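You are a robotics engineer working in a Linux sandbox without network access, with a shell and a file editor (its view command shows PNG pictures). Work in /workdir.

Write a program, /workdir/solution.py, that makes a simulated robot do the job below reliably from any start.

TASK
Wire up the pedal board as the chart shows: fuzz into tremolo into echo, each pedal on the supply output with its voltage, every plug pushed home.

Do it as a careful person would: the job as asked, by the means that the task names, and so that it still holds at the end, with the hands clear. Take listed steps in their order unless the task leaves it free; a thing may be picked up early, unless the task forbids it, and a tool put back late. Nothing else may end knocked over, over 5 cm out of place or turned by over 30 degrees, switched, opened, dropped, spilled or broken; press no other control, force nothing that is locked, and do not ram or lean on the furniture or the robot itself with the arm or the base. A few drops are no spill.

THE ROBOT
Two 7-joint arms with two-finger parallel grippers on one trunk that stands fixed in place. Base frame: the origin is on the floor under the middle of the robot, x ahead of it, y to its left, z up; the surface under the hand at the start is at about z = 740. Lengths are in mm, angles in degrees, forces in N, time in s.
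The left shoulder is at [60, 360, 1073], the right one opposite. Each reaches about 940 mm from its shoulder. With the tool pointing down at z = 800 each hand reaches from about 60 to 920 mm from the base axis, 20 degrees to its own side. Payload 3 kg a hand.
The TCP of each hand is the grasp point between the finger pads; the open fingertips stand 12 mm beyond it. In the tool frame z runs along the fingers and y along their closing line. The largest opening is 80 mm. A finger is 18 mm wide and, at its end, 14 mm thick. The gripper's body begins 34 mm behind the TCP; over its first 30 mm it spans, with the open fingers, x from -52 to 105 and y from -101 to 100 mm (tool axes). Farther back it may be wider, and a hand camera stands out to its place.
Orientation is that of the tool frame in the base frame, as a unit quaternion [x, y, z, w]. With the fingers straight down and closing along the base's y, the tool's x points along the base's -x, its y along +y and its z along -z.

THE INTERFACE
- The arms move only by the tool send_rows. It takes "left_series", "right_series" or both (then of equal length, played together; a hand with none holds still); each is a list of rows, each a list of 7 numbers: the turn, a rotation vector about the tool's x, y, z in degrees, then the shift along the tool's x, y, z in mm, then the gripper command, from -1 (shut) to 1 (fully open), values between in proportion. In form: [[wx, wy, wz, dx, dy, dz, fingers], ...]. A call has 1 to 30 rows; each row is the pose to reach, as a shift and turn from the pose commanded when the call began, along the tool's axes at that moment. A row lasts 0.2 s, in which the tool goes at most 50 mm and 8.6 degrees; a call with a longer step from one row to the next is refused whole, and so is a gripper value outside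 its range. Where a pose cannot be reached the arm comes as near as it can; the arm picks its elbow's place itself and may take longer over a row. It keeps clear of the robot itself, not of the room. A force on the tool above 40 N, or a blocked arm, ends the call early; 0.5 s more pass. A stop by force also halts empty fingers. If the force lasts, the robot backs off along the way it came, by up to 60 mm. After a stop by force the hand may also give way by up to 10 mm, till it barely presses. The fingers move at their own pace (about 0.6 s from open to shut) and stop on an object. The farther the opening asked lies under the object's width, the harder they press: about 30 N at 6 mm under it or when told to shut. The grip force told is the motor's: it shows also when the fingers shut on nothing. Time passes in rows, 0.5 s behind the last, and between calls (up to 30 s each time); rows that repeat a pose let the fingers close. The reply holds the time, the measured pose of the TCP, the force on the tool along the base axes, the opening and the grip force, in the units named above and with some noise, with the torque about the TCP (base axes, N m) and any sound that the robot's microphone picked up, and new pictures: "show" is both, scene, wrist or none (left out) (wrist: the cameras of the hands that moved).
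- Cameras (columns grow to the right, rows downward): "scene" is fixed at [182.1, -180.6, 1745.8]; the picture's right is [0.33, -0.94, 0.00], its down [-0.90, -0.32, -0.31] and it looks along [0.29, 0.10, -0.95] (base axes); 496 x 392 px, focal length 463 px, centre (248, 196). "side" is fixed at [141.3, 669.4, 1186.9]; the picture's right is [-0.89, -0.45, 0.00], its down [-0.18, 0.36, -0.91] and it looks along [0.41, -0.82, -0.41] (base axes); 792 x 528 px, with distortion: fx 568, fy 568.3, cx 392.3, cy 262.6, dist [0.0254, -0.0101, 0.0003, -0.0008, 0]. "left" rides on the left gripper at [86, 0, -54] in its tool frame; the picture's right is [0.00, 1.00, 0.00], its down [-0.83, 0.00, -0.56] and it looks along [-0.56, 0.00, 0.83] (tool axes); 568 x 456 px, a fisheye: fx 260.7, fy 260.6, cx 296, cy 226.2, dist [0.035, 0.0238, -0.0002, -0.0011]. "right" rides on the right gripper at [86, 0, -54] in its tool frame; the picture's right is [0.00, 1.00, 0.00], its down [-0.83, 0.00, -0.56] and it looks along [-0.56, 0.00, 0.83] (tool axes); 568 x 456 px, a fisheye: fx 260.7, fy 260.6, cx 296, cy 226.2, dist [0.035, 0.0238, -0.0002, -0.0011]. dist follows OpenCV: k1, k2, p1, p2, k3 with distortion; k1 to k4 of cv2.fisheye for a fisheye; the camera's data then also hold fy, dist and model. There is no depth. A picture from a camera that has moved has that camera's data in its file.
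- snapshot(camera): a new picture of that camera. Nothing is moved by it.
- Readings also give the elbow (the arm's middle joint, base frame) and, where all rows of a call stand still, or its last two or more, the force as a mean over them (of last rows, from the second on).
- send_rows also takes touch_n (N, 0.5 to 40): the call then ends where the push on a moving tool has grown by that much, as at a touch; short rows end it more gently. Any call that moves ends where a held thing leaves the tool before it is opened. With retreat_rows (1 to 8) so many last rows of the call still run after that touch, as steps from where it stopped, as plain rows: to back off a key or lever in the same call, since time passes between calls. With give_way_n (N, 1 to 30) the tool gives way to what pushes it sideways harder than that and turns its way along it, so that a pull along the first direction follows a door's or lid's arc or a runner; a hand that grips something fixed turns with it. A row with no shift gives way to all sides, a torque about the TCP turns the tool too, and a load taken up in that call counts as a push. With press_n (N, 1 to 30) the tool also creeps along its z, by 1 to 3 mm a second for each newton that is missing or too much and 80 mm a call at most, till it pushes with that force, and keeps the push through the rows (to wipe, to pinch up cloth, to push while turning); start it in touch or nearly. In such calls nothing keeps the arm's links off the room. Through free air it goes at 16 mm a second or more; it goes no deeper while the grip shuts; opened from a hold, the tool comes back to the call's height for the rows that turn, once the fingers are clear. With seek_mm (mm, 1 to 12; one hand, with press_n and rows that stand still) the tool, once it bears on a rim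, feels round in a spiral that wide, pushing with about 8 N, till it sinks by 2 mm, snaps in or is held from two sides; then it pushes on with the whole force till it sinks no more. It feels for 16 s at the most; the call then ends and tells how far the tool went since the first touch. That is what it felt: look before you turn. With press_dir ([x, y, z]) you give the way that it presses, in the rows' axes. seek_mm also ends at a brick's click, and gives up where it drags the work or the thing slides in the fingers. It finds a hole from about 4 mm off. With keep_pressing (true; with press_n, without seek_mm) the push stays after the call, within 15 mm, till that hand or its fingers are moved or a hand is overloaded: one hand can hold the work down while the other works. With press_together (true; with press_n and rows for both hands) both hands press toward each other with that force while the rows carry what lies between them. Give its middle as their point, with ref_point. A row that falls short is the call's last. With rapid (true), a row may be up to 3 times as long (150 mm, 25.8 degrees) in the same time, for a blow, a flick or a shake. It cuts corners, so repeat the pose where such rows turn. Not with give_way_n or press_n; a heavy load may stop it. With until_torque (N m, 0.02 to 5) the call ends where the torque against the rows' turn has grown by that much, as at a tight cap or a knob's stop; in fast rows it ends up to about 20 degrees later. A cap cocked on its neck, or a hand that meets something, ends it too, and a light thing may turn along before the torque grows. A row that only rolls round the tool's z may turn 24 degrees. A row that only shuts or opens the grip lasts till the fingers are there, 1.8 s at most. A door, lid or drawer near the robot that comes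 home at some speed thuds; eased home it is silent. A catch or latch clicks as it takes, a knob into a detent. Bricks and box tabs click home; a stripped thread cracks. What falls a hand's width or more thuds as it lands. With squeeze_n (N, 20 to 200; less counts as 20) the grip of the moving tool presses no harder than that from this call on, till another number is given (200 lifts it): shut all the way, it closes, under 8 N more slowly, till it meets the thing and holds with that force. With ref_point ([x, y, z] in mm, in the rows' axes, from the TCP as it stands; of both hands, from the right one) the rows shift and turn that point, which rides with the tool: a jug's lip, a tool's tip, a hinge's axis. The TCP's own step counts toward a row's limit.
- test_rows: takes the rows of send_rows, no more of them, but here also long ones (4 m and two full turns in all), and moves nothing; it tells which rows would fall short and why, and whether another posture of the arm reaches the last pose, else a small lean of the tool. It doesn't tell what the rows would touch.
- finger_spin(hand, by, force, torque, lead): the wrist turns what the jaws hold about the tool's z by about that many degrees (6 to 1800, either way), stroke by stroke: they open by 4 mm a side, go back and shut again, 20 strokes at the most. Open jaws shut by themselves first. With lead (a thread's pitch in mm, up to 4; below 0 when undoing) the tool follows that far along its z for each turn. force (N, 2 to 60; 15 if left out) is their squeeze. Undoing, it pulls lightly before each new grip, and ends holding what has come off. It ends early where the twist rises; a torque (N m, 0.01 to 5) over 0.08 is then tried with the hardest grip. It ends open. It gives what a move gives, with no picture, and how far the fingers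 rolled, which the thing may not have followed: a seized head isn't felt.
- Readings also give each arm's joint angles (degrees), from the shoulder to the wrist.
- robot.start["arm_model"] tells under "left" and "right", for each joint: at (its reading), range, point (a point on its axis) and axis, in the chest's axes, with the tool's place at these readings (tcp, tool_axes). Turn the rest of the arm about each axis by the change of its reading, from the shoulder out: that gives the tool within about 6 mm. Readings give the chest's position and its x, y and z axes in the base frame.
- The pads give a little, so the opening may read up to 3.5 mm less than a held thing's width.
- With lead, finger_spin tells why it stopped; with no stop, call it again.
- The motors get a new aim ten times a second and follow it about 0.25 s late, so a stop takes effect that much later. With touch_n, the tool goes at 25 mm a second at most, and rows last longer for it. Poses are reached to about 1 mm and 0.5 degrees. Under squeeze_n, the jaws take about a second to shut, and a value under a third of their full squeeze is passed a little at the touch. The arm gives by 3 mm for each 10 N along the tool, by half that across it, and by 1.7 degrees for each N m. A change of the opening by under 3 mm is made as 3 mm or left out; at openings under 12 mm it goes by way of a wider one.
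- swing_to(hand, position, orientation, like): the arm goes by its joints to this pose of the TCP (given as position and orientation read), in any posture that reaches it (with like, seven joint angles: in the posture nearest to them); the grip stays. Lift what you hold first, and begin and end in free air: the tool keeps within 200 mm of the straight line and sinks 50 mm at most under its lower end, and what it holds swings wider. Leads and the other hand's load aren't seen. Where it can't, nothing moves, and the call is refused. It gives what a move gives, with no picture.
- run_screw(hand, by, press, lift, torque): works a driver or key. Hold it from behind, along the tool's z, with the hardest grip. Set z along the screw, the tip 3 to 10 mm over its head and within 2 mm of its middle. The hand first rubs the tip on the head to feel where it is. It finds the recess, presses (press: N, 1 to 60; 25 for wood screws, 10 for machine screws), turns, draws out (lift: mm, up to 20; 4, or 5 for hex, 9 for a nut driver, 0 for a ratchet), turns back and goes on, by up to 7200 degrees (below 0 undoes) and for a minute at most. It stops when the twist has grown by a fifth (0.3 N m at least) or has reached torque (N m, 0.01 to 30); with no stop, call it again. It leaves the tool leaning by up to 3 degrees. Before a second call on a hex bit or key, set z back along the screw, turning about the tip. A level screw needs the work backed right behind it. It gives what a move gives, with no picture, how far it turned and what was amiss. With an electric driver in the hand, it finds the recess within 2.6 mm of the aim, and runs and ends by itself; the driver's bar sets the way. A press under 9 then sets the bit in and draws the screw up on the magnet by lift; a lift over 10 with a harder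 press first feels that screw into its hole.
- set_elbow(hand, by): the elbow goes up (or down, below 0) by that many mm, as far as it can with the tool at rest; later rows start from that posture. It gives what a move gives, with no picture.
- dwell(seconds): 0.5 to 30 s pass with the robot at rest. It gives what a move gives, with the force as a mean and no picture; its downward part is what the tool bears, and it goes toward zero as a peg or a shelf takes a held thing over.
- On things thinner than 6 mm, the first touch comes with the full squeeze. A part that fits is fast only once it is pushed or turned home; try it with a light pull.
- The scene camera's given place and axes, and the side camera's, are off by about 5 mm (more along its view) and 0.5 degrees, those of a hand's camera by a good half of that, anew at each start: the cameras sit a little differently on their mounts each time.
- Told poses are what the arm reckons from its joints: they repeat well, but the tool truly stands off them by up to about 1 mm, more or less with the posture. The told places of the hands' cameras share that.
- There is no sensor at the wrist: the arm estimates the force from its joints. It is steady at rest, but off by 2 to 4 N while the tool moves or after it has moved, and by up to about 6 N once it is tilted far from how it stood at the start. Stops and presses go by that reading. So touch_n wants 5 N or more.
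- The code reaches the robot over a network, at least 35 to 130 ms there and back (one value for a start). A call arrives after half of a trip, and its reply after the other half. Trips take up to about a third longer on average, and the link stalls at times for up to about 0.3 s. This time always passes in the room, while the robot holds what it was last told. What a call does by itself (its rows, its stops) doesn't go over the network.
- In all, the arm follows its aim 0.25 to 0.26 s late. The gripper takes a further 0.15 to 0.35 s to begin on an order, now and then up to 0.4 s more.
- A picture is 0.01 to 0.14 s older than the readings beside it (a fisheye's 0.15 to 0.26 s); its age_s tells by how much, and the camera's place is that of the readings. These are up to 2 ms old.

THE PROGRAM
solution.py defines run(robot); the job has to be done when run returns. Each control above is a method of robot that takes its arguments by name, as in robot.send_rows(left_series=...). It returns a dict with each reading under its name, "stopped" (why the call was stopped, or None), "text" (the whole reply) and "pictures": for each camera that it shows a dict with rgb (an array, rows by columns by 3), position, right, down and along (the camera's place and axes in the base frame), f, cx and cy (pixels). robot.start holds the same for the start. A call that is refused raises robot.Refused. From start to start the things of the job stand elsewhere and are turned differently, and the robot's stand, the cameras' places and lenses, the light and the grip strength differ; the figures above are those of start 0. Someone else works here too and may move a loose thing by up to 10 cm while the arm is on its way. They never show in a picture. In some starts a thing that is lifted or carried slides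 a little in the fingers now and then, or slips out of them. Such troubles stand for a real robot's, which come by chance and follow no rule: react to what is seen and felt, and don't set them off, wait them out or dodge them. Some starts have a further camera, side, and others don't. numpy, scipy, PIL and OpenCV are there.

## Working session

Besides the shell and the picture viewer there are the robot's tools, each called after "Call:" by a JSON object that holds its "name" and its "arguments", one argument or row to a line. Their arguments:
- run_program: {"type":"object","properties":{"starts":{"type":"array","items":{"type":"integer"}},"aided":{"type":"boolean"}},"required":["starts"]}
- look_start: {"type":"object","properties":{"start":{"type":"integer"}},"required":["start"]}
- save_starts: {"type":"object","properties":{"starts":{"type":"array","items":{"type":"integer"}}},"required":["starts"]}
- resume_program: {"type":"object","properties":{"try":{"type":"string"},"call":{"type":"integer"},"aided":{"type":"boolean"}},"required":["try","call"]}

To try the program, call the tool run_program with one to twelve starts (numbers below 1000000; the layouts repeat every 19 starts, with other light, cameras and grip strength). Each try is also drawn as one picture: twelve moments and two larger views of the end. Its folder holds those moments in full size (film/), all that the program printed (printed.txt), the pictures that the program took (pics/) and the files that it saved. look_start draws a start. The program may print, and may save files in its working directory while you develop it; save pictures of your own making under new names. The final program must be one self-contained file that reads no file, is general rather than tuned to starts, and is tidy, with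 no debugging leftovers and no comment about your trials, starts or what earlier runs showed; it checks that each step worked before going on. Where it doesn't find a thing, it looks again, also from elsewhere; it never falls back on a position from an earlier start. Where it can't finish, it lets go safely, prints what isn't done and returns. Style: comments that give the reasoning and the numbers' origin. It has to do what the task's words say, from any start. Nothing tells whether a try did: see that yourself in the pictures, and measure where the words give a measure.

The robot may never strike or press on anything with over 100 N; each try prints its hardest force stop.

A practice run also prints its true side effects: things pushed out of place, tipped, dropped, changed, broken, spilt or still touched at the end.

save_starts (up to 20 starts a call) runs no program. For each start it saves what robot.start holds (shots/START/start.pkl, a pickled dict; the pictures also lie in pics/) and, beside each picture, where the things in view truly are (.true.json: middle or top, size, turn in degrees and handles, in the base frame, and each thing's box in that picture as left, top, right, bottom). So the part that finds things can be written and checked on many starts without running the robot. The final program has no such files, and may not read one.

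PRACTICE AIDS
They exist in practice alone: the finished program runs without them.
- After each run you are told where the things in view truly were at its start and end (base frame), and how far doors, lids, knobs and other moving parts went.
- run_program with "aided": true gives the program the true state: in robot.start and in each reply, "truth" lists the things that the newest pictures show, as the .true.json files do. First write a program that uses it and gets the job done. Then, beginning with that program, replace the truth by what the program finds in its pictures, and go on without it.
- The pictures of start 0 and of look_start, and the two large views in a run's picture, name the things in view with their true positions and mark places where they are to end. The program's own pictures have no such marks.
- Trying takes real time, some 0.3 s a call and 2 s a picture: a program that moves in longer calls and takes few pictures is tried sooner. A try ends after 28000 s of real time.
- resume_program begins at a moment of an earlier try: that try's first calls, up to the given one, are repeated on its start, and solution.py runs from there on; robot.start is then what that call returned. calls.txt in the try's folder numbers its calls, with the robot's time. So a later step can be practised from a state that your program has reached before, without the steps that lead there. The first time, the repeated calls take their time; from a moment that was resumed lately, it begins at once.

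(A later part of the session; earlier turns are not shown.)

```bash
cd /workdir; cat dev/p2_see.py; cat dev/_g3.py
```

```text
# ---------------------------------------------------------------------------------------------
# The leads
# ---------------------------------------------------------------------------------------------
@dataclass(frozen=True)
class Kind:
    """A kind of lead. Places along a plug count forward from its shoulder, the front of the
    handle, which bears on the jack once the plug is home."""
    name: str
    layer: int          # of the Scene
    radius: float       # of the handle
    handle: float       # its length
    pin: float          # its length
    cord_radius: float
    cord_lengths: tuple     # the shortest and the longest


RED, BLACK, METAL, BARE, HIDDEN = range(5)      # the layers of a Scene
PATCH = Kind("patch", RED, radius=6.5, handle=28.0, pin=30.0, cord_radius=2.5, cord_lengths=(424.0, 432.0))
POWER = Kind("power", BLACK, radius=5.0, handle=26.0, pin=9.5, cord_radius=1.5, cord_lengths=(420.0, 468.0))
PLUG_TAIL = 38.0        # from the shoulder back to where the cord begins, in both kinds
PIN_RADIUS = 3.2


@dataclass(eq=False)
class Plug:
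    kind: Kind
    shoulder: np.ndarray
    heading: float
    score: float = 1.0

    def point(self, along, across=0.0):
        along, across = (np.asarray(v, float)[..., None] for v in (along, across))
        return self.shoulder + along * unit(self.heading) + across * unit(self.heading + 90.0)

    def distance(self, other):
        return float(np.linalg.norm((self.shoulder - other.shoulder)[:2]))

    def covers(self, points, margin, tail=PLUG_TAIL):
        """Which points lie within `margin` of the plug, seen from above."""
        offset = points - self.shoulder
        along, across = offset @ unit(self.heading), abs(offset @ unit(self.heading + 90.0))
        radius = np.where(along > margin, PIN_RADIUS, self.kind.radius)
        return (along > -tail - margin) & (along < self.kind.pin + margin) & (across < radius + margin)


def lattice(*spans, step):
    """Points that fill a box, given by its (from, to) along each axis."""
    lines = [np.linspace(low, high, int(np.ceil(abs(high - low) / most)) + 1)
             for (low, high), most in zip(spans, np.broadcast_to(step, len(spans)))]
    return np.stack(np.meshgrid(*lines, indexing="ij"), -1).reshape(-1, len(spans))


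def hand_parts(opening):
    """The hand as boxes in the tool frame; the first five are what its own camera sees of it."""
    half = opening / 2.0
    parts = []
    for side in (1.0, -1.0):
        parts.append(((-9.0, 9.0), (side * half, side * (half + FINGER_THICKNESS)), (-8.0, FINGERTIP)))
        parts.append(((-10.0, 10.0), (side * (half + 5.0), side * (half + 29.0)), (-35.0, -8.0)))
    return parts + [((-22.0, 22.0), (-100.0, 100.0), (-90.0, -34.0)),      # body
                    ((-52.0, -22.0), (-20.0, 20.0), (-90.0, -44.0)),       # block on its front
                    ((60.0, 112.0), (-25.0, 25.0), (-90.0, -44.0))]        # camera


def board_parts(plugged):
    """The board and the plugs in it as boxes in board coordinates."""
    parts = [(PLATE[:2], (b, b + PLATE[3] / 2), (8.0, 20.0)) for b in np.linspace(*PLATE[2:], 5)[:4]]
    parts += [((0.0, BOX_DEPTH), (b - BOX_WIDTH / 2, b + BOX_WIDTH / 2), (20.0, BOX_TOP)) for b in BOXES.values()]
    parts += [((KNOB_FRONT, 60.0), (BOXES[name] - 40.0, BOXES[name] + 40.0), (BOX_TOP, KNOB_TOP)) for name in BOX_HUES]
    return parts + [((-PLUG_TAIL, 0.0), (JACKS[name][0] - 6.5, JACKS[name][0] + 6.5),
                     (JACK_HEIGHT - 6.5, JACK_HEIGHT + 6.5)) for name in plugged]


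class Scene:
    """A map of the table top in cells of 1 mm, put together from hand-camera pictures. Its
    layers tell, from 0 to 1, how far a cell shows red lead, black lead, metal, bare wood, or
    nothing because it is hidden."""

    CORNER, SHAPE = np.array([0.0, -1000.0]), (1100, 1800)
    HEIGHT = 5.5        # above the table, where the axes of lying plugs are

    def __init__(self):
        self.layers = np.zeros((*self.SHAPE, 5), np.float32)
        self.layers[..., HIDDEN] = 1.0
        self.detail = np.zeros(self.SHAPE, np.float32)      # px per mm of the picture used

    def add(self, view, board, plugged, table):
        """Take over the cells that this picture shows in more detail than the earlier ones."""
        level = board.origin[2] + self.HEIGHT
        above = view.position[2] - level
        middle = (view.position[:2] - self.CORNER).astype(int)
        window = tuple(slice(max(0, at - int(2 * above)), min(size, at + int(2 * above)))
                       for at, size in zip(middle, self.SHAPE))
        x, y = np.mgrid[window] + self.CORNER[:, None, None]
        points = np.stack([x, y, np.full_like(x, level)], -1)
        distance = np.linalg.norm(points - view.position, axis=2)
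        detail = view.picture["f"] * above / distance ** 2
        solids = [board.point(*lattice(*part, step=30.0).T) for part in board_parts(plugged)]
        visible = (view.sample(points, view.open_pixels(solids)) > 0.99) & (detail > 0.4)
        visible &= table.margin(points) > 2.0
        if visible.sum() < 1000:
            return
        layers = classify(view.sample(points, view.rgb.astype(np.float32)) + 1.0, visible, detail)
        # A cell beside something that hides others yields to a picture with a clear view.
        margin = cv2.distanceTransform(visible.astype(np.uint8), cv2.DIST_L2, 3)
        detail = visible * detail * np.clip(0.3 + margin / 30.0, 0.0, 1.0)
        better = detail > self.detail[window]
        self.layers[window][better] = layers[better]
        self.detail[window][better] = detail[better]

    def at(self, points):
        """All layers at the points, along a new last axis."""
        cells = np.clip(np.asarray(points)[..., :2] - self.CORNER, 0.0, np.array(self.SHAPE) - 1.001)
        row, column = np.moveaxis(cells.astype(int), -1, 0)
        down, right = np.moveaxis(cells % 1.0, -1, 0)[..., None].astype(np.float32)
        return sum(self.layers[row + i, column + j] * abs(1 - i - down) * abs(1 - j - right)
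                   for i in (0, 1) for j in (0, 1))

    def plug_scores(self, kind, poses):
        """How much each pose (x, y, heading) looks like a plug: about 1 at best."""
        r, length = kind.radius, kind.handle
        regions = [((2.0 - length, -1.5), (0.0, r - 3.0)),                  # the handle's core
                   ((2.0 - length, -1.5), (r - 2.0, r - 1.0)),              # its edges
                   ((2.0 - length, -1.5), (r + 1.5, r + 3.0)),              # beside it
                   ((1.5, 5.0), (3.5, r)),                                  # before the shoulder
                   ((2.0, kind.pin - 2.0), (0.0, 1.5)),                     # the pin
                   ((kind.pin + 2.0, kind.pin + 9.0), (0.0, 2.0)),          # beyond the tip
                   ((-PLUG_TAIL - 4.0, -length), (0.0, 1.0)),               # strain relief and cord
                   ((-PLUG_TAIL - 2.0, -length - 5.0), (r - 0.5, r + 1.0))]     # beside those
        turn = np.radians(poses[:, 2:])
        means = []
        for region in regions:
            along, across = lattice(*region, step=2.0).T
            along, across = np.r_[along, along], np.r_[across, -across]
            seen = self.at(np.stack([poses[:, :1] + along * np.cos(turn) - across * np.sin(turn),
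                                     poses[:, 1:2] + along * np.sin(turn) + across * np.cos(turn)], -1))
            means.append(seen.mean(1))
        core, edges, beside, before, pin, beyond, tail, beside_tail = means
        own, other = kind.layer, RED + BLACK - kind.layer
        # A cord of the other colour may lie over a plug, so that counts as half a match.
        filled = [part[:, own] + 0.5 * part[:, other] * np.minimum(1.0, 1.5 * core[:, own]) for part in (core, edges)]
        return (0.5 * filled[0] + 0.9 * filled[1] + 0.25 * pin[:, METAL] + 0.25 * tail[:, own]
                - 0.35 * beside[:, own] - 0.2 * before[:, own] - 0.25 * pin[:, own] - 0.15 * beyond[:, own]
                - 0.2 * beside_tail[:, own] - 0.3 * (1.0 - beside[:, [RED, BLACK, BARE]].sum(1)).clip(0.0) - 0.8)

    def plugs(self, kind, table_z, least=0.45):
        """All plugs of a kind that lie in view, the surest first."""
        thick = cv2.GaussianBlur(self.layers[..., kind.layer], (0, 0), 0.6 * kind.radius)
        cells = np.argwhere((thick > 0.68) & (thick >= ndimage.maximum_filter(thick, 3) - 0.03))
        cells = np.unique(cells // 2, axis=0) * 2.0 + 0.5 + self.CORNER
        if not len(cells):
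            return []
        headings = np.arange(0.0, 360.0, 10.0)
        shoulders = cells[:, None] + kind.handle / 2 * unit(headings)[:, :2]
        poses = np.column_stack([shoulders.reshape(-1, 2), np.tile(headings, len(cells))])
        middles = np.repeat(cells, len(headings), axis=0)
        scores = self.plug_scores(kind, poses)
        found = []
        while scores.max() > least - 0.2:
            pose = poses[scores.argmax()]
            scores[np.linalg.norm(middles - middles[scores.argmax()], axis=1) < 1.5 * kind.radius] = -1.0
            for size in (1.0, 1.0, 0.5, 0.5, 0.25):
                # Shifts of the handle's middle and turns about it.
                trials = size * lattice((-1.0, 1.0), (-1.0, 1.0), (-1.0, 1.0), step=1.0) * [1.0, 1.0, 3.0] + pose
                trials[:, :2] += kind.handle / 2 * (unit(trials[:, 2]) - unit(pose[2]))[:, :2]
                tried = self.plug_scores(kind, trials)
                pose = trials[tried.argmax()]
            plug = Plug(kind, np.r_[pose[:2], table_z + kind.radius], wrapped(pose[2]), float(tried.max()))
            if plug.score > least:
                found.append(plug)
        found.sort(key=lambda plug: -plug.score)
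        apart = []
        for plug in found:
            body = plug.point(np.linspace(4.0 - kind.handle, -4.0, 5))
            if all(cdist(body, other.point(np.linspace(-kind.handle, 0.0, 14))).min() > 1.2 * kind.radius
                   for other in apart):
                apart.append(plug)
        return apart

    def trace(self, plug, reach):
        """Follow a plug's cord in steps of 4 mm, along all ways that it may take at crossings and
        through hidden places. A cord's bend changes only slowly, so a turn onto another cord is
        costly. Yields each length with the ways' ends, headings and costs, the cheapest first."""
        kind, step, keep = plug.kind, 4.0, 2500
        changes = np.array([-6.0, -2.5, -1.0, 0.0, 1.0, 2.5, 6.0])      # of the bend, in degrees a step
        points, headings = plug.point([-PLUG_TAIL])[:, :2], np.array([plug.heading + 180.0])
        bends, costs = np.zeros(1), np.zeros(1)
        for length in np.arange(step, reach, step):
            parents, change = np.repeat(np.arange(len(costs)), len(changes)), np.tile(changes, len(costs))
            bends = np.clip(bends[parents] + change, -25.0, 25.0)
            headings = headings[parents] + bends
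            points = points[parents] + step * unit(headings)[:, :2]
            seen = self.at(points)
            covered = seen[:, [RED + BLACK - kind.layer, METAL, HIDDEN]].max(1)
            costs = (costs[parents] + (change / 4.0) ** 2 + (bends / 25.0) ** 2
                     + 2.0 * (1.0 - np.maximum(np.minimum(1.3 * seen[:, kind.layer], 1.0), 0.85 * covered)))
            # Only the cheapest way to each place, heading and bend goes on. Hidden ground gets
            # coarser bins, or the many ways through it would crowd out the rest.
            coarse = np.where(seen[:, HIDDEN:] > 0.5, 3.0, 1.0)
            bins = np.floor(np.column_stack([points / 2.0, headings % 360.0 / 5.0, bends / 3.0]) / coarse) * coarse
            order = costs.argsort()
            order = order[np.sort(np.unique(bins[order] @ [1e8, 1e4, 1e2, 1.0], return_index=True)[1])][:keep]
            points, headings, bends, costs = points[order], headings[order], bends[order], costs[order]
            yield length, points, headings, costs

    def follow(self, plug, ends):
        """For each plug in `ends`, the cost of the best way to it that has a cord's length."""
        best = np.full(len(ends), np.inf)
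        for length, points, headings, costs in self.trace(plug, plug.kind.cord_lengths[1] + 40.0):
            wrong_length = ((length - np.clip(length, *plug.kind.cord_lengths)) / 8.0) ** 2
            for index, end in enumerate(ends):
                miss = np.linalg.norm(points - end.point(-PLUG_TAIL)[:2], axis=1)
                arrival = np.maximum(miss - 2.5, 0.0) + (wrapped(headings - end.heading) / 15.0) ** 2
                best[index] = min(best[index], (costs + arrival).min() + wrong_length)
        return best


def disc(diameter):
    return cv2.getStructuringElement(cv2.MORPH_ELLIPSE, (diameter, diameter))


def classify(rgb, visible, detail):
    """The layers of a Scene from a rectified picture. Colours count relative to the wood around
    them, which takes out the light and the camera's colour cast."""
    brightness = rgb.sum(2)
    near = visible & (detail > 0.5 * detail[visible].max())
    low, high = np.percentile(brightness[near], [55.0, 90.0])       # the table is lighter than the floor
    typical = np.median(rgb[near & (brightness >= low) & (brightness <= high)], axis=0)
    smooth = cv2.GaussianBlur(rgb, (0, 0), 1.0)
    no_cord = smooth[..., 1] > 0.88 * cv2.morphologyEx(smooth[..., 1], cv2.MORPH_CLOSE, disc(11))
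    wood = typical
    for span in (41, 13):       # first the light's slow changes, then the shadows
        red, green, blue = np.moveaxis(smooth / wood, 2, 0)
        woody = (visible & no_cord & (green > 0.45) & (abs(red / green - 1.02) < 0.12)
                 & (abs(blue / green - 0.95) < 0.17)).astype(np.float32)
        weight, total = (cv2.blur(cv2.blur(image, (span, span)), (span, span))
                         for image in (woody, rgb * woody[..., None]))
        wood = (total + 0.03 * wood) / (weight[..., None] + 0.03)
    red, green, blue = np.moveaxis(rgb / wood, 2, 0)
    # Against the wood, red lead shows as (1.0, 0.4, 0.4), black as (0.3, 0.3, 0.4) with grey
    # highlights, a pin as (0.7, 0.8, 1.0) and a shadow as (0.8, 0.8, 0.8).
    reds = np.clip(((red - green) / np.maximum(red, 0.6) - 0.12) / 0.33, 0.0, 1.0)
    greys = np.clip(((blue - red) / np.maximum(red, 0.4) - 0.05) / 0.2, 0.0, 1.0)
    blacks = np.clip((0.72 + 0.12 * greys - red) / 0.27, 0.0, 1.0)
    layers = np.stack([reds, blacks * (1.0 - reds), greys * np.clip((red - 0.4) / 0.2, 0.0, 1.0)], -1)
    # What stays off the wood's colour over more than 30 mm is no lead, but floor or furniture.
    foreign = (((layers.max(2) > 0.3) | (green < 0.6)) & visible).astype(np.uint8)
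    foreign = cv2.morphologyEx(foreign, cv2.MORPH_OPEN, disc(31))
    table = (visible & (foreign == 0))[..., None]
    return np.concatenate([layers * table, (1.0 - layers.max(2, keepdims=True)) * table, ~visible[..., None]], 2)


def plug_in_jack(view, board, jack, kind):
    """The plug that sticks in a jack, however far, by the outline of its back as seen from above.
    None if it is not seen."""
    step = 0.25
    along, across = np.arange(-PLUG_TAIL - 5.0, -14.0, step), np.arange(-8.0, 8.1, step)
    radius = np.interp(along, [-PLUG_TAIL + 1.4, -PLUG_TAIL + 1.5, -kind.handle - 0.1, -kind.handle],
                       [kind.cord_radius, 2.8, 3.8, kind.radius])
    outline = cv2.GaussianBlur((abs(across) < radius[:, None]).astype(np.float32), (0, 0), 1.5)
    a, b = np.arange(along[0] - kind.pin + 2.0, along[-1] + 4.0, step), JACKS[jack][0] + np.arange(-13.0, 13.1, step)
    # Both kinds are dark in green.
    green = view.sample(board.point(a[:, None], b, JACK_HEIGHT), view.rgb[..., 1].astype(np.float32))
    darkness = np.clip((0.8 - green / np.percentile(green, 75.0)) / 0.3, 0.0, 1.0).astype(np.float32)
    match = cv2.matchTemplate(darkness, outline, cv2.TM_CCOEFF_NORMED)
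    row, column = np.unravel_index(match.argmax(), match.shape)
    if match[row, column] < 0.7:
        return None
    return Plug(kind, board.point(a[row] - along[0], b[column] - across[0], JACK_HEIGHT), board.heading)


def small_gap(view, board, jack, kind):
    """The gap between a plug's handle and the ring of its jack, to about 0.3 mm: the one for which
    a drawing of handle, pin and ring explains most of the picture, at the place and in the colours
    that fit best. None if it is over 4 mm, or if a cord lies across, which spoils the fit."""
    step, (middle, ring_radius) = 0.25, JACKS[jack]
    a, b = np.mgrid[-11.0:10.0:step, -14.0:14.0:step]
    patch = view.sample(board.point(a, middle + b, JACK_HEIGHT), view.rgb.astype(np.float32))
    a, b = a[20:-20, 12:-12], b[20:-20, 12:-12]
    windows = np.lib.stride_tricks.sliding_window_view(patch, a.shape, (0, 1)).reshape(-1, 3, a.size)
    windows = windows - windows.mean(2, keepdims=True)
    windows /= np.linalg.norm(windows, axis=(1, 2), keepdims=True) + 1e-6
    # The line of sight through each cell, a small part of the way to the camera and beyond the cell.
    camera_a, camera_b, camera_height = board.coordinates(view.position)
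    part = np.linspace(-0.07, 0.07, 141)[:, None, None]
    along = a + part * camera_a
    off_axis = np.hypot(b + part * (camera_b - middle), part * (camera_height - JACK_HEIGHT))
    ring = ((off_axis < ring_radius) & (abs(along) < step / 2)).any(0)
    pin = ((off_axis < PIN_RADIUS) & (along < 0.0)).any(0)
    gaps, scores = np.arange(-0.5, 4.6, step), []
    for gap in gaps:
        handle = ((off_axis < kind.radius) & (along < -gap)).any(0)
        layers = np.array([handle, handle | pin, handle | pin | ring], np.float32)
        # The lens blurs by about 0.7 mm.
        layers = ndimage.gaussian_filter(layers, (0.0, 0.7 / step, 0.7 / step), mode="nearest").reshape(3, -1)
        basis = orth((layers - layers.mean(1, keepdims=True)).T)
        scores.append(((windows.reshape(-1, a.size) @ basis) ** 2).reshape(len(windows), -1).sum(1).max())
    gap = gaps[np.argmax(scores)]
    return gap if gap < 4.0 and max(scores) > 0.55 else None     # a clear view is explained to about 0.8
import pickle,sys,time,json,glob,collections,numpy as np,cv2
exec(open('p1_base.py').read()+open('p2_see.py').read())
D=pickle.load(open('/tmp/insp.pk','rb')); C=collections.defaultdict(collections.Counter); P=[]
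for o in D[::2]:
    org,h,m=o['ex']; v=View(o['pic'],m); B=Board(org,h); kind=POWER if 'V' in o['jack'] else PATCH
    g=small_gap(v,B,o['jack'],kind); p=plug_in_jack(v,B,o['jack'],kind)
    if o['last']: C[kind.name][None if g is None else float(g)]+=1
    if (p is None)!=(o['old'] is None): C['differs'][p is None]+=1
    if p and g is not None: P.append(SEAT-B.coordinates(p.shoulder)[0]-g)
    e={'fuzz 9 V':'fuzz IN','echo 12 V':'echo OUT'}.get(o['jack'])
    if e:
        for k in (PATCH,POWER): C['empty '+k.name][small_gap(v,B,e,k)]+=1
for k in C: print(k,dict(C[k]))
print('coarse - fine',np.percentile(P,[2,10,50,90,98]).round(1))
def picture(f):
    p=json.load(open(f)); p=p.get('camera',p); p['rgb']=cv2.imread(f[:-4]+'png')[...,::-1].copy(); return p
o,h,_,rs=pickle.load(open('/tmp/gaps.pk','rb'))['1008']; B=Board(o,h)
for fn in sorted(glob.glob('/workdir/runs/032_start1008/pics/*t.json'),key=lambda f:int(f.split('/')[-1].split('_')[0]))[-16:]:
    p=picture(fn); a,b,z=B.coordinates(p['position']); j=min(rs,key=lambda j:abs(JACKS[j][0]-b))
    print(fn[-14:-5],round(a),round(b),round(z),j,small_gap(View(p,np.zeros(6)),B,j,POWER if 'V' in j else PATCH),end=' | ')
```

```bash
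cd /workdir; cat dev/p1_base.py
```

```text
"""Wire up the pedal board: fuzz into tremolo into echo, each pedal on its own supply voltage.

The hand cameras find the board and are calibrated on the rings of its jacks. Then each step maps
the table, finds the loose plugs and makes one move: it plugs one in, or first frees it from its
neighbours. A plug counts as home once it is heard to snap, and all are looked at in the end.
"""
import contextlib
import itertools
from dataclasses import dataclass, replace

import cv2
import numpy as np
from scipy import ndimage
from scipy.linalg import orth
from scipy.optimize import least_squares
from scipy.spatial.distance import cdist
from scipy.spatial.transform import Rotation

# ---------------------------------------------------------------------------------------------
# Dimensions, in mm and degrees, measured in rectified hand-camera pictures.
# Board coordinates: a runs from the jack faces into the board, b along them to the left, and
# heights count from the table.
# ---------------------------------------------------------------------------------------------
UP = np.array([0.0, 0.0, 1.0])
TABLE_Z = 740.0                 # as given; the pictures and a touch of the fingers refine it

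BOXES = {"supply": 165.0, "echo": 55.0, "fuzz": -55.0, "tremolo": -165.0}    # b of their middles
BOX_HUES = {"echo": 170.0, "fuzz": 24.0, "tremolo": 272.0}                   # teal, orange, purple
BOX_WIDTH, BOX_DEPTH, BOX_TOP = 94.0, 120.0, 66.0
PLATE = (-3.0, 131.0, -222.0, 222.0)    # the plate under the boxes: a from, a to, b from, b to
KNOB_FRONT, KNOB_TOP = 26.0, 80.0
JACK_HEIGHT = 40.0
# Each jack by its printed label: b of its middle and the radius of its white ring.
JACKS = {
    "supply 9 V": (197.0, 7.8), "supply 12 V": (165.0, 7.8), "supply 18 V": (133.0, 7.8),
    "echo IN": (86.0, 9.3), "echo 12 V": (55.0, 7.8), "echo OUT": (24.0, 9.3),
    "fuzz IN": (-24.0, 9.3), "fuzz 9 V": (-55.0, 7.8), "fuzz OUT": (-86.0, 9.3),
    "tremolo IN": (-134.0, 9.3), "tremolo 18 V": (-165.0, 7.8), "tremolo OUT": (-196.0, 9.3),
}
HOLE_RADIUS = 3.5
SEAT = -1.0     # a of the front of a handle that is home: the ring's thickness

FINGERTIP = 12.5                # beyond the TCP
FINGER_HALF_WIDTH = 9.0
FINGER_THICKNESS = 14.0
HOVER = 102.0                   # with the TCP this high, the whole hand clears the knobs


class Trouble(Exception):
    """A step did not work out; the message says which."""


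def unit(heading):
    angle = np.radians(heading)
    return np.stack([np.cos(angle), np.sin(angle), np.zeros_like(angle)], -1)


def heading_of(vector):
    return float(np.degrees(np.arctan2(vector[1], vector[0])))


def wrapped(angle):
    return (angle + 180.0) % 360.0 - 180.0


def tool_axes(heading, lean=0.0):
    """The tool's axes as columns. The hand camera is behind the fingers and looks along
    `heading`; with a `lean` the fingers point that much forward of straight down."""
    return Rotation.from_euler("yz", [180.0 - lean, heading], degrees=True).as_matrix()


# ---------------------------------------------------------------------------------------------
# Pictures
# ---------------------------------------------------------------------------------------------
class View:
    """A hand camera's picture. `mount` corrects the told camera pose: a shift along the
    camera's own axes and a turn about them."""

    RIM = 1.03      # rad off the axis; the lens's dark rim begins a little farther out

    def __init__(self, picture, mount, hand=()):
        self.picture = picture
        self.hand = hand        # point sets of the hand's parts that are in the picture too
        self.rgb = picture["rgb"]
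        told = np.array([picture["right"], picture["down"], picture["along"]], float)
        self.position = np.asarray(picture["position"], float) + mount[:3] @ told
        self.axes = Rotation.from_rotvec(mount[3:], degrees=True).as_matrix() @ told

    def pixels(self, points):
        """Columns and rows of points in the base frame, by OpenCV's fisheye model."""
        picture = self.picture
        local = (np.asarray(points, float) - self.position) @ self.axes.T
        off_axis = np.hypot(local[..., 0], local[..., 1]) + 1e-9
        angle = np.arctan2(off_axis, local[..., 2])
        scale = angle * np.polyval([*picture["dist"][::-1], 1.0], angle ** 2) / off_axis
        return np.stack([picture["cx"] + picture["f"] * scale * local[..., 0],
                         picture["cy"] + picture["fy"] * scale * local[..., 1]], -1)

    def sample(self, points, image):
        """The values of `image`, which has the picture's size, at a 2-D array of points."""
        where = self.pixels(points).astype(np.float32)
        return cv2.remap(image, where[..., 0], where[..., 1], cv2.INTER_LINEAR)

    def open_pixels(self, solids):
        """1 where the picture shows neither the lens's rim, the hand nor one of the `solids`."""
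        picture = self.picture
        mask = np.zeros(self.rgb.shape[:2], np.uint8)
        rim = picture["f"] * self.RIM * np.polyval([*picture["dist"][::-1], 1.0], self.RIM ** 2)
        cv2.circle(mask, (round(picture["cx"]), round(picture["cy"])), round(rim), 1, -1)
        for parts, margin in ((self.hand, 14), (solids, 3)):
            for points in parts:
                outline = cv2.convexHull(self.pixels(points).round().astype(np.int32))
                cv2.fillConvexPoly(mask, outline, 0)
                cv2.polylines(mask, [outline], True, 0, margin)
        return mask.astype(np.float32)

    def hues(self):
        return cv2.cvtColor(self.rgb.astype(np.float32) / 255.0, cv2.COLOR_RGB2HSV)

    def whiteness(self):
        """The weakest colour channel: high on the rings, low on all four boxes."""
        return self.rgb.min(axis=2).astype(np.float32)


# ---------------------------------------------------------------------------------------------
# The board
# ---------------------------------------------------------------------------------------------
@dataclass
class Board:
    origin: np.ndarray      # on the table, under the middle of the row of jack faces
    heading: float          # the way that plugs go in

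    def point(self, a, b, height=0.0):
        a, b, height = (np.asarray(v, float)[..., None] for v in (a, b, height))
        return self.origin + a * unit(self.heading) + b * unit(self.heading + 90.0) + height * UP

    def coordinates(self, points):
        offset = np.asarray(points, float) - self.origin
        return offset @ unit(self.heading), offset @ unit(self.heading + 90.0), offset[..., 2]

    def jack(self, name):
        return self.point(0.0, JACKS[name][0], JACK_HEIGHT)


def board_by_colour(views):
    """The board to within some 20 mm, from the teal, orange and purple boxes in their order.
    The chart has the same colours. But it stands higher, so views from different places
    disagree about where it is."""
    cell = 5.0
    x, y = np.meshgrid(np.arange(250.0, 1000.0, cell), np.arange(-650.0, 650.0, cell), indexing="ij")
    halfway_up = np.stack([x, y, np.full_like(x, TABLE_Z + 43.0)], -1)
    covers = {}
    for name, box_hue in BOX_HUES.items():
        # The table's wood has nearly the orange's hue, but half its saturation.
        least, spread = (0.68, 12.0) if name == "fuzz" else (0.3, 25.0)
        seen = []
        for view in views:
            hue, saturation, value = np.moveaxis(view.hues(), 2, 0)
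            mask = (abs(wrapped(hue - box_hue)) < spread) & (saturation > least) & (value > 0.1)
            seen.append(view.sample(halfway_up, mask.astype(np.float32)))
        covers[name] = ndimage.uniform_filter(np.median(seen, axis=0), (BOX_DEPTH / cell + 4, BOX_WIDTH / cell))
    best, board = 0.0, None
    for heading in np.arange(-45.0, 45.1, 1.5):
        score = sum(ndimage.shift(cover, -BOXES[name] * unit(heading + 90.0)[:2] / cell, order=1)
                    for name, cover in covers.items())
        cell_at = np.unravel_index(score.argmax(), score.shape)
        if score[cell_at] > best:
            middle = np.array([x[cell_at], y[cell_at], TABLE_Z])
            best, board = score[cell_at], Board(middle - BOX_DEPTH / 2 * unit(heading), heading)
    return board if best > 1.2 else None    # of 3 for three boxes that are colour all over


def board_by_rings(view, rough):
    """The board to within 2 mm: the pose near `rough` that puts most white rings where seen.
    A jack with a plug in it simply adds nothing."""
    white = cv2.GaussianBlur(view.whiteness(), (0, 0), 0.7)
    turn = np.radians(np.arange(0, 360, 60))
    jack_b, radius = np.array(list(JACKS.values())).T[:, :, None]
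    # Per jack: six points on the ring, six just outside it and its middle.
    radii = np.concatenate([np.tile((radius + HOLE_RADIUS) / 2, 6), np.tile(radius + 3.0, 6), 0 * radius], 1)
    turn = np.r_[turn, turn, 0.0]
    shifts = np.array([[x, y, 0.0] for x in np.arange(-36, 37, 2.0) for y in np.arange(-36, 37, 2.0)])
    best, board = 0.0, rough
    for heading in rough.heading + np.arange(-8.0, 8.1, 0.75):
        pattern = Board(rough.origin, heading).point(0.0, jack_b + radii * np.cos(turn),
                                                     JACK_HEIGHT + radii * np.sin(turn))
        seen = view.sample(shifts[:, None] + pattern.reshape(-1, 3), white).reshape(len(shifts), 12, 13)
        ring = np.sort(seen[..., :6], axis=2)[..., :3].mean(2)
        contrast = ring - np.maximum(seen[..., 6:12].mean(2), seen[..., 12])
        score = np.clip(contrast, 0, None).sum(1)
        if score.max() > best:
            best, board = score.max(), Board(rough.origin + shifts[score.argmax()], heading)
    return board


def find_rings(view, board, reach):
    """The pixels of all free jacks that are seen within `reach` mm of where `board` has them."""
    per_mm, half = 3.0, 11.0
    white = view.whiteness()
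    span = np.arange(-round(half * per_mm), round(half * per_mm) + 1) / per_mm
    distance = np.hypot(span[:, None], span)
    span = np.arange(-round((half + reach) * per_mm), round((half + reach) * per_mm) + 1) / per_mm
    found = {}
    for name, (b, radius) in JACKS.items():
        face = board.point(0.0, b + span[None, :], JACK_HEIGHT + span[:, None])
        size = np.linalg.norm(view.pixels(board.point(0.0, b + np.array([1, 0]), JACK_HEIGHT + np.array([0, 1])))
                              - view.pixels(board.jack(name)), axis=1).min()
        if size < 0.55:     # px per mm: any smaller and the hole blurs away
            continue
        ring = ((distance > HOLE_RADIUS) & (distance < radius)).astype(np.float32)
        ring = cv2.GaussianBlur(ring, (0, 0), 0.8 * per_mm / size)
        match = cv2.matchTemplate(view.sample(face, white), ring, cv2.TM_CCOEFF_NORMED)
        row, column = np.unravel_index(match.argmax(), match.shape)
        if match[row, column] < 0.88 or not (0 < row < len(match) - 1 and 0 < column < len(match) - 1):
            continue
        height = (row + peak_offset(match[row - 1:row + 2, column]) - len(match) // 2) / per_mm
        along = (column + peak_offset(match[row, column - 1:column + 2]) - len(match) // 2) / per_mm
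        found[name] = view.pixels(board.point(0.0, b + along, JACK_HEIGHT + height))
    return found


def peak_offset(three):
    """Where a parabola through three values peaks, from the middle one."""
    return 0.5 * (three[0] - three[2]) / min(three[0] - 2 * three[1] + three[2], -1e-9)


def fit_board(pictures, board, mount, calibrate=False):
    """The board's pose that best explains the rings in the pictures, and with `calibrate` the
    camera's mount too. Gives both, and for each picture the jacks that were seen in it."""
    def unpack(values):
        return Board(values[:3], values[3]), (values[4:] if calibrate else mount)

    def misses(values):
        trial, trial_mount = unpack(values)
        views = [View(picture, trial_mount) for picture in pictures]
        parts = [(view.pixels([trial.jack(name) for name in seen]) - list(seen.values())).ravel()
                 for view, seen in zip(views, rings) if seen]
        if not calibrate:       # the board stays on the table, and one ring alone can't turn it
            return np.concatenate([*parts, (values[2:] - first[2:]) * [10.0, 0.1]])
        # A ring is seen to about 0.3 px; the mount is told to about 3 mm and 0.3 degrees.
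        return np.concatenate([*parts, trial_mount * np.repeat([0.1, 1.0], 3),
                               np.full(4, 0.7 * (values[2] - TABLE_Z))])

    first = values = np.r_[board.origin, board.heading, mount if calibrate else []]
    for reach in (9.0, 3.0):
        board, mount = unpack(values)
        rings = [find_rings(View(picture, mount), board, reach) for picture in pictures]
        if not any(rings):
            break
        values = least_squares(misses, values, loss="soft_l1", f_scale=0.4).x
    return *unpack(values), [set(seen) for seen in rings]


class Table(Board):
    """The table's front left corner and the heading that leads inward from its front edge."""

    def margin(self, points):
        """How far points are from those two edges. The other two are far from the leads."""
        a, b, _ = self.coordinates(points)
        return np.minimum(a, -b)


def find_table(views, board):
    """An edge of the table is the line across which the pictures darken most, all along it."""
    pictures = [(view, np.log(view.rgb[..., 1] + np.float32(10.0)), view.open_pixels([])) for view in views]

    def edge(inward, distances, along):
        points = Board(board.origin, inward).point(-distances[:, None], along)
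        total, count = 0.0, 10.0
        for view, green, free in pictures:
            seen = ndimage.minimum_filter1d(view.sample(points, free), 25, axis=0) > 0.99
            # Cords are darker than the wood on both sides: closing wipes them out.
            wood = ndimage.grey_closing(view.sample(points, green), (15, 1))
            fall = np.clip(-ndimage.gaussian_filter1d(wood, 2.0, axis=0, order=1), -0.05, 0.05)
            total, count = total + (fall * seen).sum(1), count + seen.sum(1)
        score = total / count
        return score.max(), distances[score.argmax()], inward

    _, front, heading = max(edge(inward, np.arange(120.0, 480.0), np.arange(-300.0, 301.0, 10.0))
                            for inward in board.heading + np.arange(-20.0, 20.1, 0.5))
    _, left, _ = edge(heading - 90.0, np.arange(PLATE[3] + 20.0, 600.0), np.arange(30.0 - front, 0.0, 5.0))
    return Table(Board(board.origin, heading).point(-front, left), heading)


# ---------------------------------------------------------------------------------------------
# The arms
# ---------------------------------------------------------------------------------------------
class Arm:
    """One arm. Its poses are a TCP position, a heading and a lean (see `tool_axes`)."""

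    def __init__(self, robot, readings, side):
        self.robot, self.readings, self.side = robot, readings, side
        self.sign = 1.0 if side == "left" else -1.0
        self.model = robot.start["arm_model"][side]
        self.chest = np.array(robot.start["chest position"], float)
        self.shoulder = self.chest + self.model["point"][0]
        self.opening = 80.0         # as last asked for
        self.snaps = 0              # heard so far: a plug snaps as it goes home,
        self.popped = False         # and pops as it comes out
        self.mount = np.zeros(6)    # see View
        self.table_z = TABLE_Z      # as this arm measures it: the two differ by about 1 mm

    def reading(self, name):
        return np.array(self.readings[f"{self.side}_{name}"], float)

    @property
    def position(self):
        return self.reading("position")

    @property
    def axes(self):
        return Rotation.from_quat(self.reading("orientation")).as_matrix()

    @property
    def heading(self):
        """Counted on from zero the way the wrist has turned, so it may pass 180 degrees."""
        by_wrist = heading_of(self.position - self.shoulder) + self.sign * self.reading("joint angles")[6]
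        return by_wrist + wrapped(heading_of(self.axes[:, 1]) - 90.0 - by_wrist)

    @property
    def lean(self):
        fingers = self.axes[:, 2]
        return float(np.degrees(np.arctan2(fingers @ unit(self.heading), -fingers[2])))

    def wrist_heading(self, position, heading):
        """Of the headings a full turn apart, the one nearest the middle of the wrist's range."""
        middle = heading_of(position - self.shoulder) + self.sign * np.mean(self.model["range"][6])
        return middle + wrapped(heading - middle)

    def kinematics(self, angles):
        """The TCP, the tool's axes and the Jacobian (per radian) at these joint angles."""
        model = self.model
        turns = Rotation.from_rotvec(np.array(model["axis"]) * (angles - model["at"])[:, None],
                                     degrees=True).as_matrix()
        turned, shift, points, axes = np.eye(3), self.chest, [], []
        for turn, point, axis in zip(turns, model["point"], model["axis"]):
            points.append(turned @ point + shift)
            axes.append(turned @ axis)
            turned = turned @ turn
            shift = points[-1] - turned @ point
        tcp = turned @ model["tcp"] + shift
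        jacobian = np.hstack([np.cross(axes, tcp - points), axes]).T
        return tcp, turned @ np.array(model["tool_axes"]).T, jacobian

    def posture(self, position, heading, lean):
        """Joint angles for the pose with the elbow as high as the joints' ranges let it be,
        or None. The elbow keeps 45 degrees of bend, as a straight arm feels forces poorly."""
        low, high = (np.array(self.model["range"]) + [6.0, -6.0]).T
        low[3] = 45.0
        bearing = heading_of(position - self.shoulder)
        wrist = self.sign * (self.wrist_heading(position, heading) - bearing)
        angles = np.clip([-self.sign * bearing, 25.0, 0.0, 120.0, 0.0, 35.0, wrist], low, high)
        axes, weights = tool_axes(heading, lean), np.repeat([0.003, 1.0], 3)
        for _ in range(40):
            tcp, tool, jacobian = self.kinematics(angles)
            miss = np.r_[position - tcp, Rotation.from_matrix(axes @ tool.T).as_rotvec()] * weights
            if np.linalg.norm(miss) < 0.002:
                return angles
            jacobian = jacobian * weights[:, None]
            free = np.array([1.0, 1.0, 0.2, 1.0, 1.0, 1.0, 1.0])
            for _ in range(2):      # the second time without the joints that are at their ends
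                reduced = jacobian * free
                step = free * np.degrees(reduced.T @ np.linalg.solve(reduced @ reduced.T + 1e-4 * np.eye(6), miss))
                free = free * ~((angles <= low) & (step < 0) | (angles >= high) & (step > 0))
            angles = np.clip(angles + step * min(1.0, 20.0 / max(abs(step).max(), 1e-9)), low, high)
        return None

    def call(self, control, **arguments):
        try:
            reply = getattr(self.robot, control)(**arguments)
        except self.robot.Refused as refusal:
            raise Trouble(f"{control} was refused: {refusal}") from refusal
        self.readings.update(reply)
        self.snaps += "snap" in str(reply.get("heard"))
        self.popped |= "pop" in str(reply.get("heard"))
        return reply

    def rows(self, poses, **options):
        """Play poses (position, axes), one a row."""
        position, axes = self.position, self.axes
        fingers = self.opening / 40.0 - 1.0
        series = [[*Rotation.from_matrix(axes.T @ turn).as_rotvec(degrees=True).tolist(),
                   *(axes.T @ (point - position)).tolist(), fingers] for point, turn in poses]
        return self.call("send_rows", **{f"{self.side}_series": series}, **options)

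    def roughly_reaches(self, positions, headings, slack=0.0):
        """A quick test for many low poses. It is on the safe side of what `posture` finds for an
        upright hand, and with a `slack` of 1 on the other side, for any lean used here."""
        x, y = (positions - self.shoulder)[..., :2].T
        wrist = wrapped(headings - np.degrees(np.arctan2(y, x)) - self.sign * np.mean(self.model["range"][6]))
        return (abs(np.hypot(x, y) - 542.0) < 222.0 + 130.0 * slack) & (abs(wrist) < 145.0 + 20.0 * slack)

    def reaches(self, position, heading, lean):
        """Whether the hand can get to the pose from above, without the elbow far to one side."""
        if not self.roughly_reaches(position, heading, slack=1.0):
            return False
        for z in {position[2], max(position[2], self.table_z + HOVER)}:
            angles = self.posture(np.r_[position[:2], z], heading, lean)
            if angles is None or abs(angles[2]) > 35.0:
                return False
        return True

    def move(self, position=None, heading=None, lean=None, pace=40.0, rest=0, **options):
        """Go straight to a pose at `pace` mm a row, then stand for `rest` rows. A `heading`
        is taken as it is, so that it also sets which way round the wrist turns."""
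        start = np.r_[self.position, self.heading, self.lean]
        goal = np.r_[start[:3] if position is None else position,
                     start[3] if heading is None else heading, start[4] if lean is None else lean]
        turn_pace = np.clip(pace / 5.0, 2.0, 7.5)
        count = int(max(1, np.ceil(np.linalg.norm((goal - start)[:3]) / pace),
                        np.ceil(np.linalg.norm((goal - start)[3:]) / turn_pace)))
        steps = np.linspace(start, goal, count + 1)
        # The way bends round the shoulder, so as to come no nearer to it than its ends are.
        outward = steps[:, :2] - self.shoulder[:2]
        radii = np.linalg.norm(outward, axis=1, keepdims=True)
        steps[:, :2] += outward * np.clip(min(radii[0], radii[-1], 340.0) / radii - 1.0, 0.0, 0.2)
        poses = [(step[:3], tool_axes(*step[3:])) for step in steps[1:]]
        show = options.pop("show", None)
        while len(poses) > 22:      # a call then turns less than half a turn
            reply = self.rows(poses[:20], **options)
            if reply["stopped"]:
                return reply
            poses = poses[20:]
        return self.rows(poses + poses[-1:] * rest, **options, **({"show": show} if show else {}))

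    def go(self, position, heading=None, lean=None, **options):
        """A move that has to arrive."""
        axes = tool_axes(self.heading if heading is None else heading, self.lean if lean is None else lean)
        reply = self.move(position, heading, lean, **options)
        if (np.linalg.norm(self.position - position) > 4.0
                or Rotation.from_matrix(axes.T @ self.axes).magnitude() > np.radians(3.0)):
            raise Trouble(f"the {self.side} hand did not arrive: {reply['stopped'] or 'out of reach'}")
        return reply

    def guard(self):
        """A move with a plug stops if a cord is caught, before that can drag the board along."""
        return {"touch_n": 8.0} if self.holding() else {}

    def rise(self, height=HOVER):
        if self.position[2] < self.table_z + height - 3.0:
            if self.move(np.r_[self.position[:2], self.table_z + height], pace=25.0, **self.guard())["stopped"]:
                raise Trouble(f"the {self.side} hand is held back")

    def travel(self, position, heading, lean=0.0, **options):
        """Go to a pose above everything, by a way above everything."""
        heading = self.wrist_heading(position, heading)
        self.rise()
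        options.update(self.guard())
        try:
            return self.go(position, heading, lean, **options)
        except Trouble:
            dbg('    no arrival', self.side, self.position - position, round(self.heading - heading), self.reading("joint angles"), self.posture(position, heading, lean))
            if self.holding():
                raise
            self.swing(position, heading, lean)
            return self.go(position, heading, lean, **options)

    def swing(self, position, heading, lean):
        """Take the upright posture above a place. The hand may sink by 50 mm on the way."""
        self.rise(190.0)
        position = np.r_[position[:2], max(position[2], self.table_z + 190.0)]
        wanted = self.posture(position, heading, lean)
        if wanted is not None:
            with contextlib.suppress(Trouble):
                self.call("swing_to", hand=self.side, position=position.tolist(), like=wanted.tolist(),
                          orientation=Rotation.from_matrix(tool_axes(heading, lean)).as_quat().tolist())
        dbg('      swung', self.reading("joint angles"))

    def raise_elbow(self):
        """The arm lets its elbow drift sideways from move to move, which costs the wrist range."""
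        wanted = self.posture(self.position, self.heading, self.lean)
        if wanted is not None and abs(self.reading("joint angles")[2] - wanted[2]) > 30.0:
            self.swing(self.position, self.heading, self.lean)

    def park(self):
        """Out to this arm's own side, where the other one has the table to itself."""
        self.rise(180.0)
        self.move(np.array([380.0, self.sign * 620.0, self.table_z + 310.0]), 0.0, 0.0)
        self.raise_elbow()

    def fingers(self, opening, rows=4, **options):
        """Open to that width, or shut for 0; the rows give the fingers their second."""
        self.opening = opening
        return self.rows([(self.position, self.axes)] * rows, **options)

    def holding(self):
        return self.opening == 0.0 and self.reading("opening") > 2.0

    def look(self, position, heading, lean=0.0):
        """Travel to a pose and take a picture. A picture is up to 0.26 s older than the camera
        pose told with it, hence the rest."""
        reply = self.travel(position, heading, lean, pace=22.0 if self.holding() else 40.0, rest=3, show="wrist")
        if self.side not in reply["pictures"]:
            reply = self.call("snapshot", camera=self.side)
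        hand = [lattice(*part, step=10.0) @ self.axes.T + self.position
                for part in hand_parts(self.reading("opening"))[:5]]
        return View(reply["pictures"][self.side], self.mount, hand)
```

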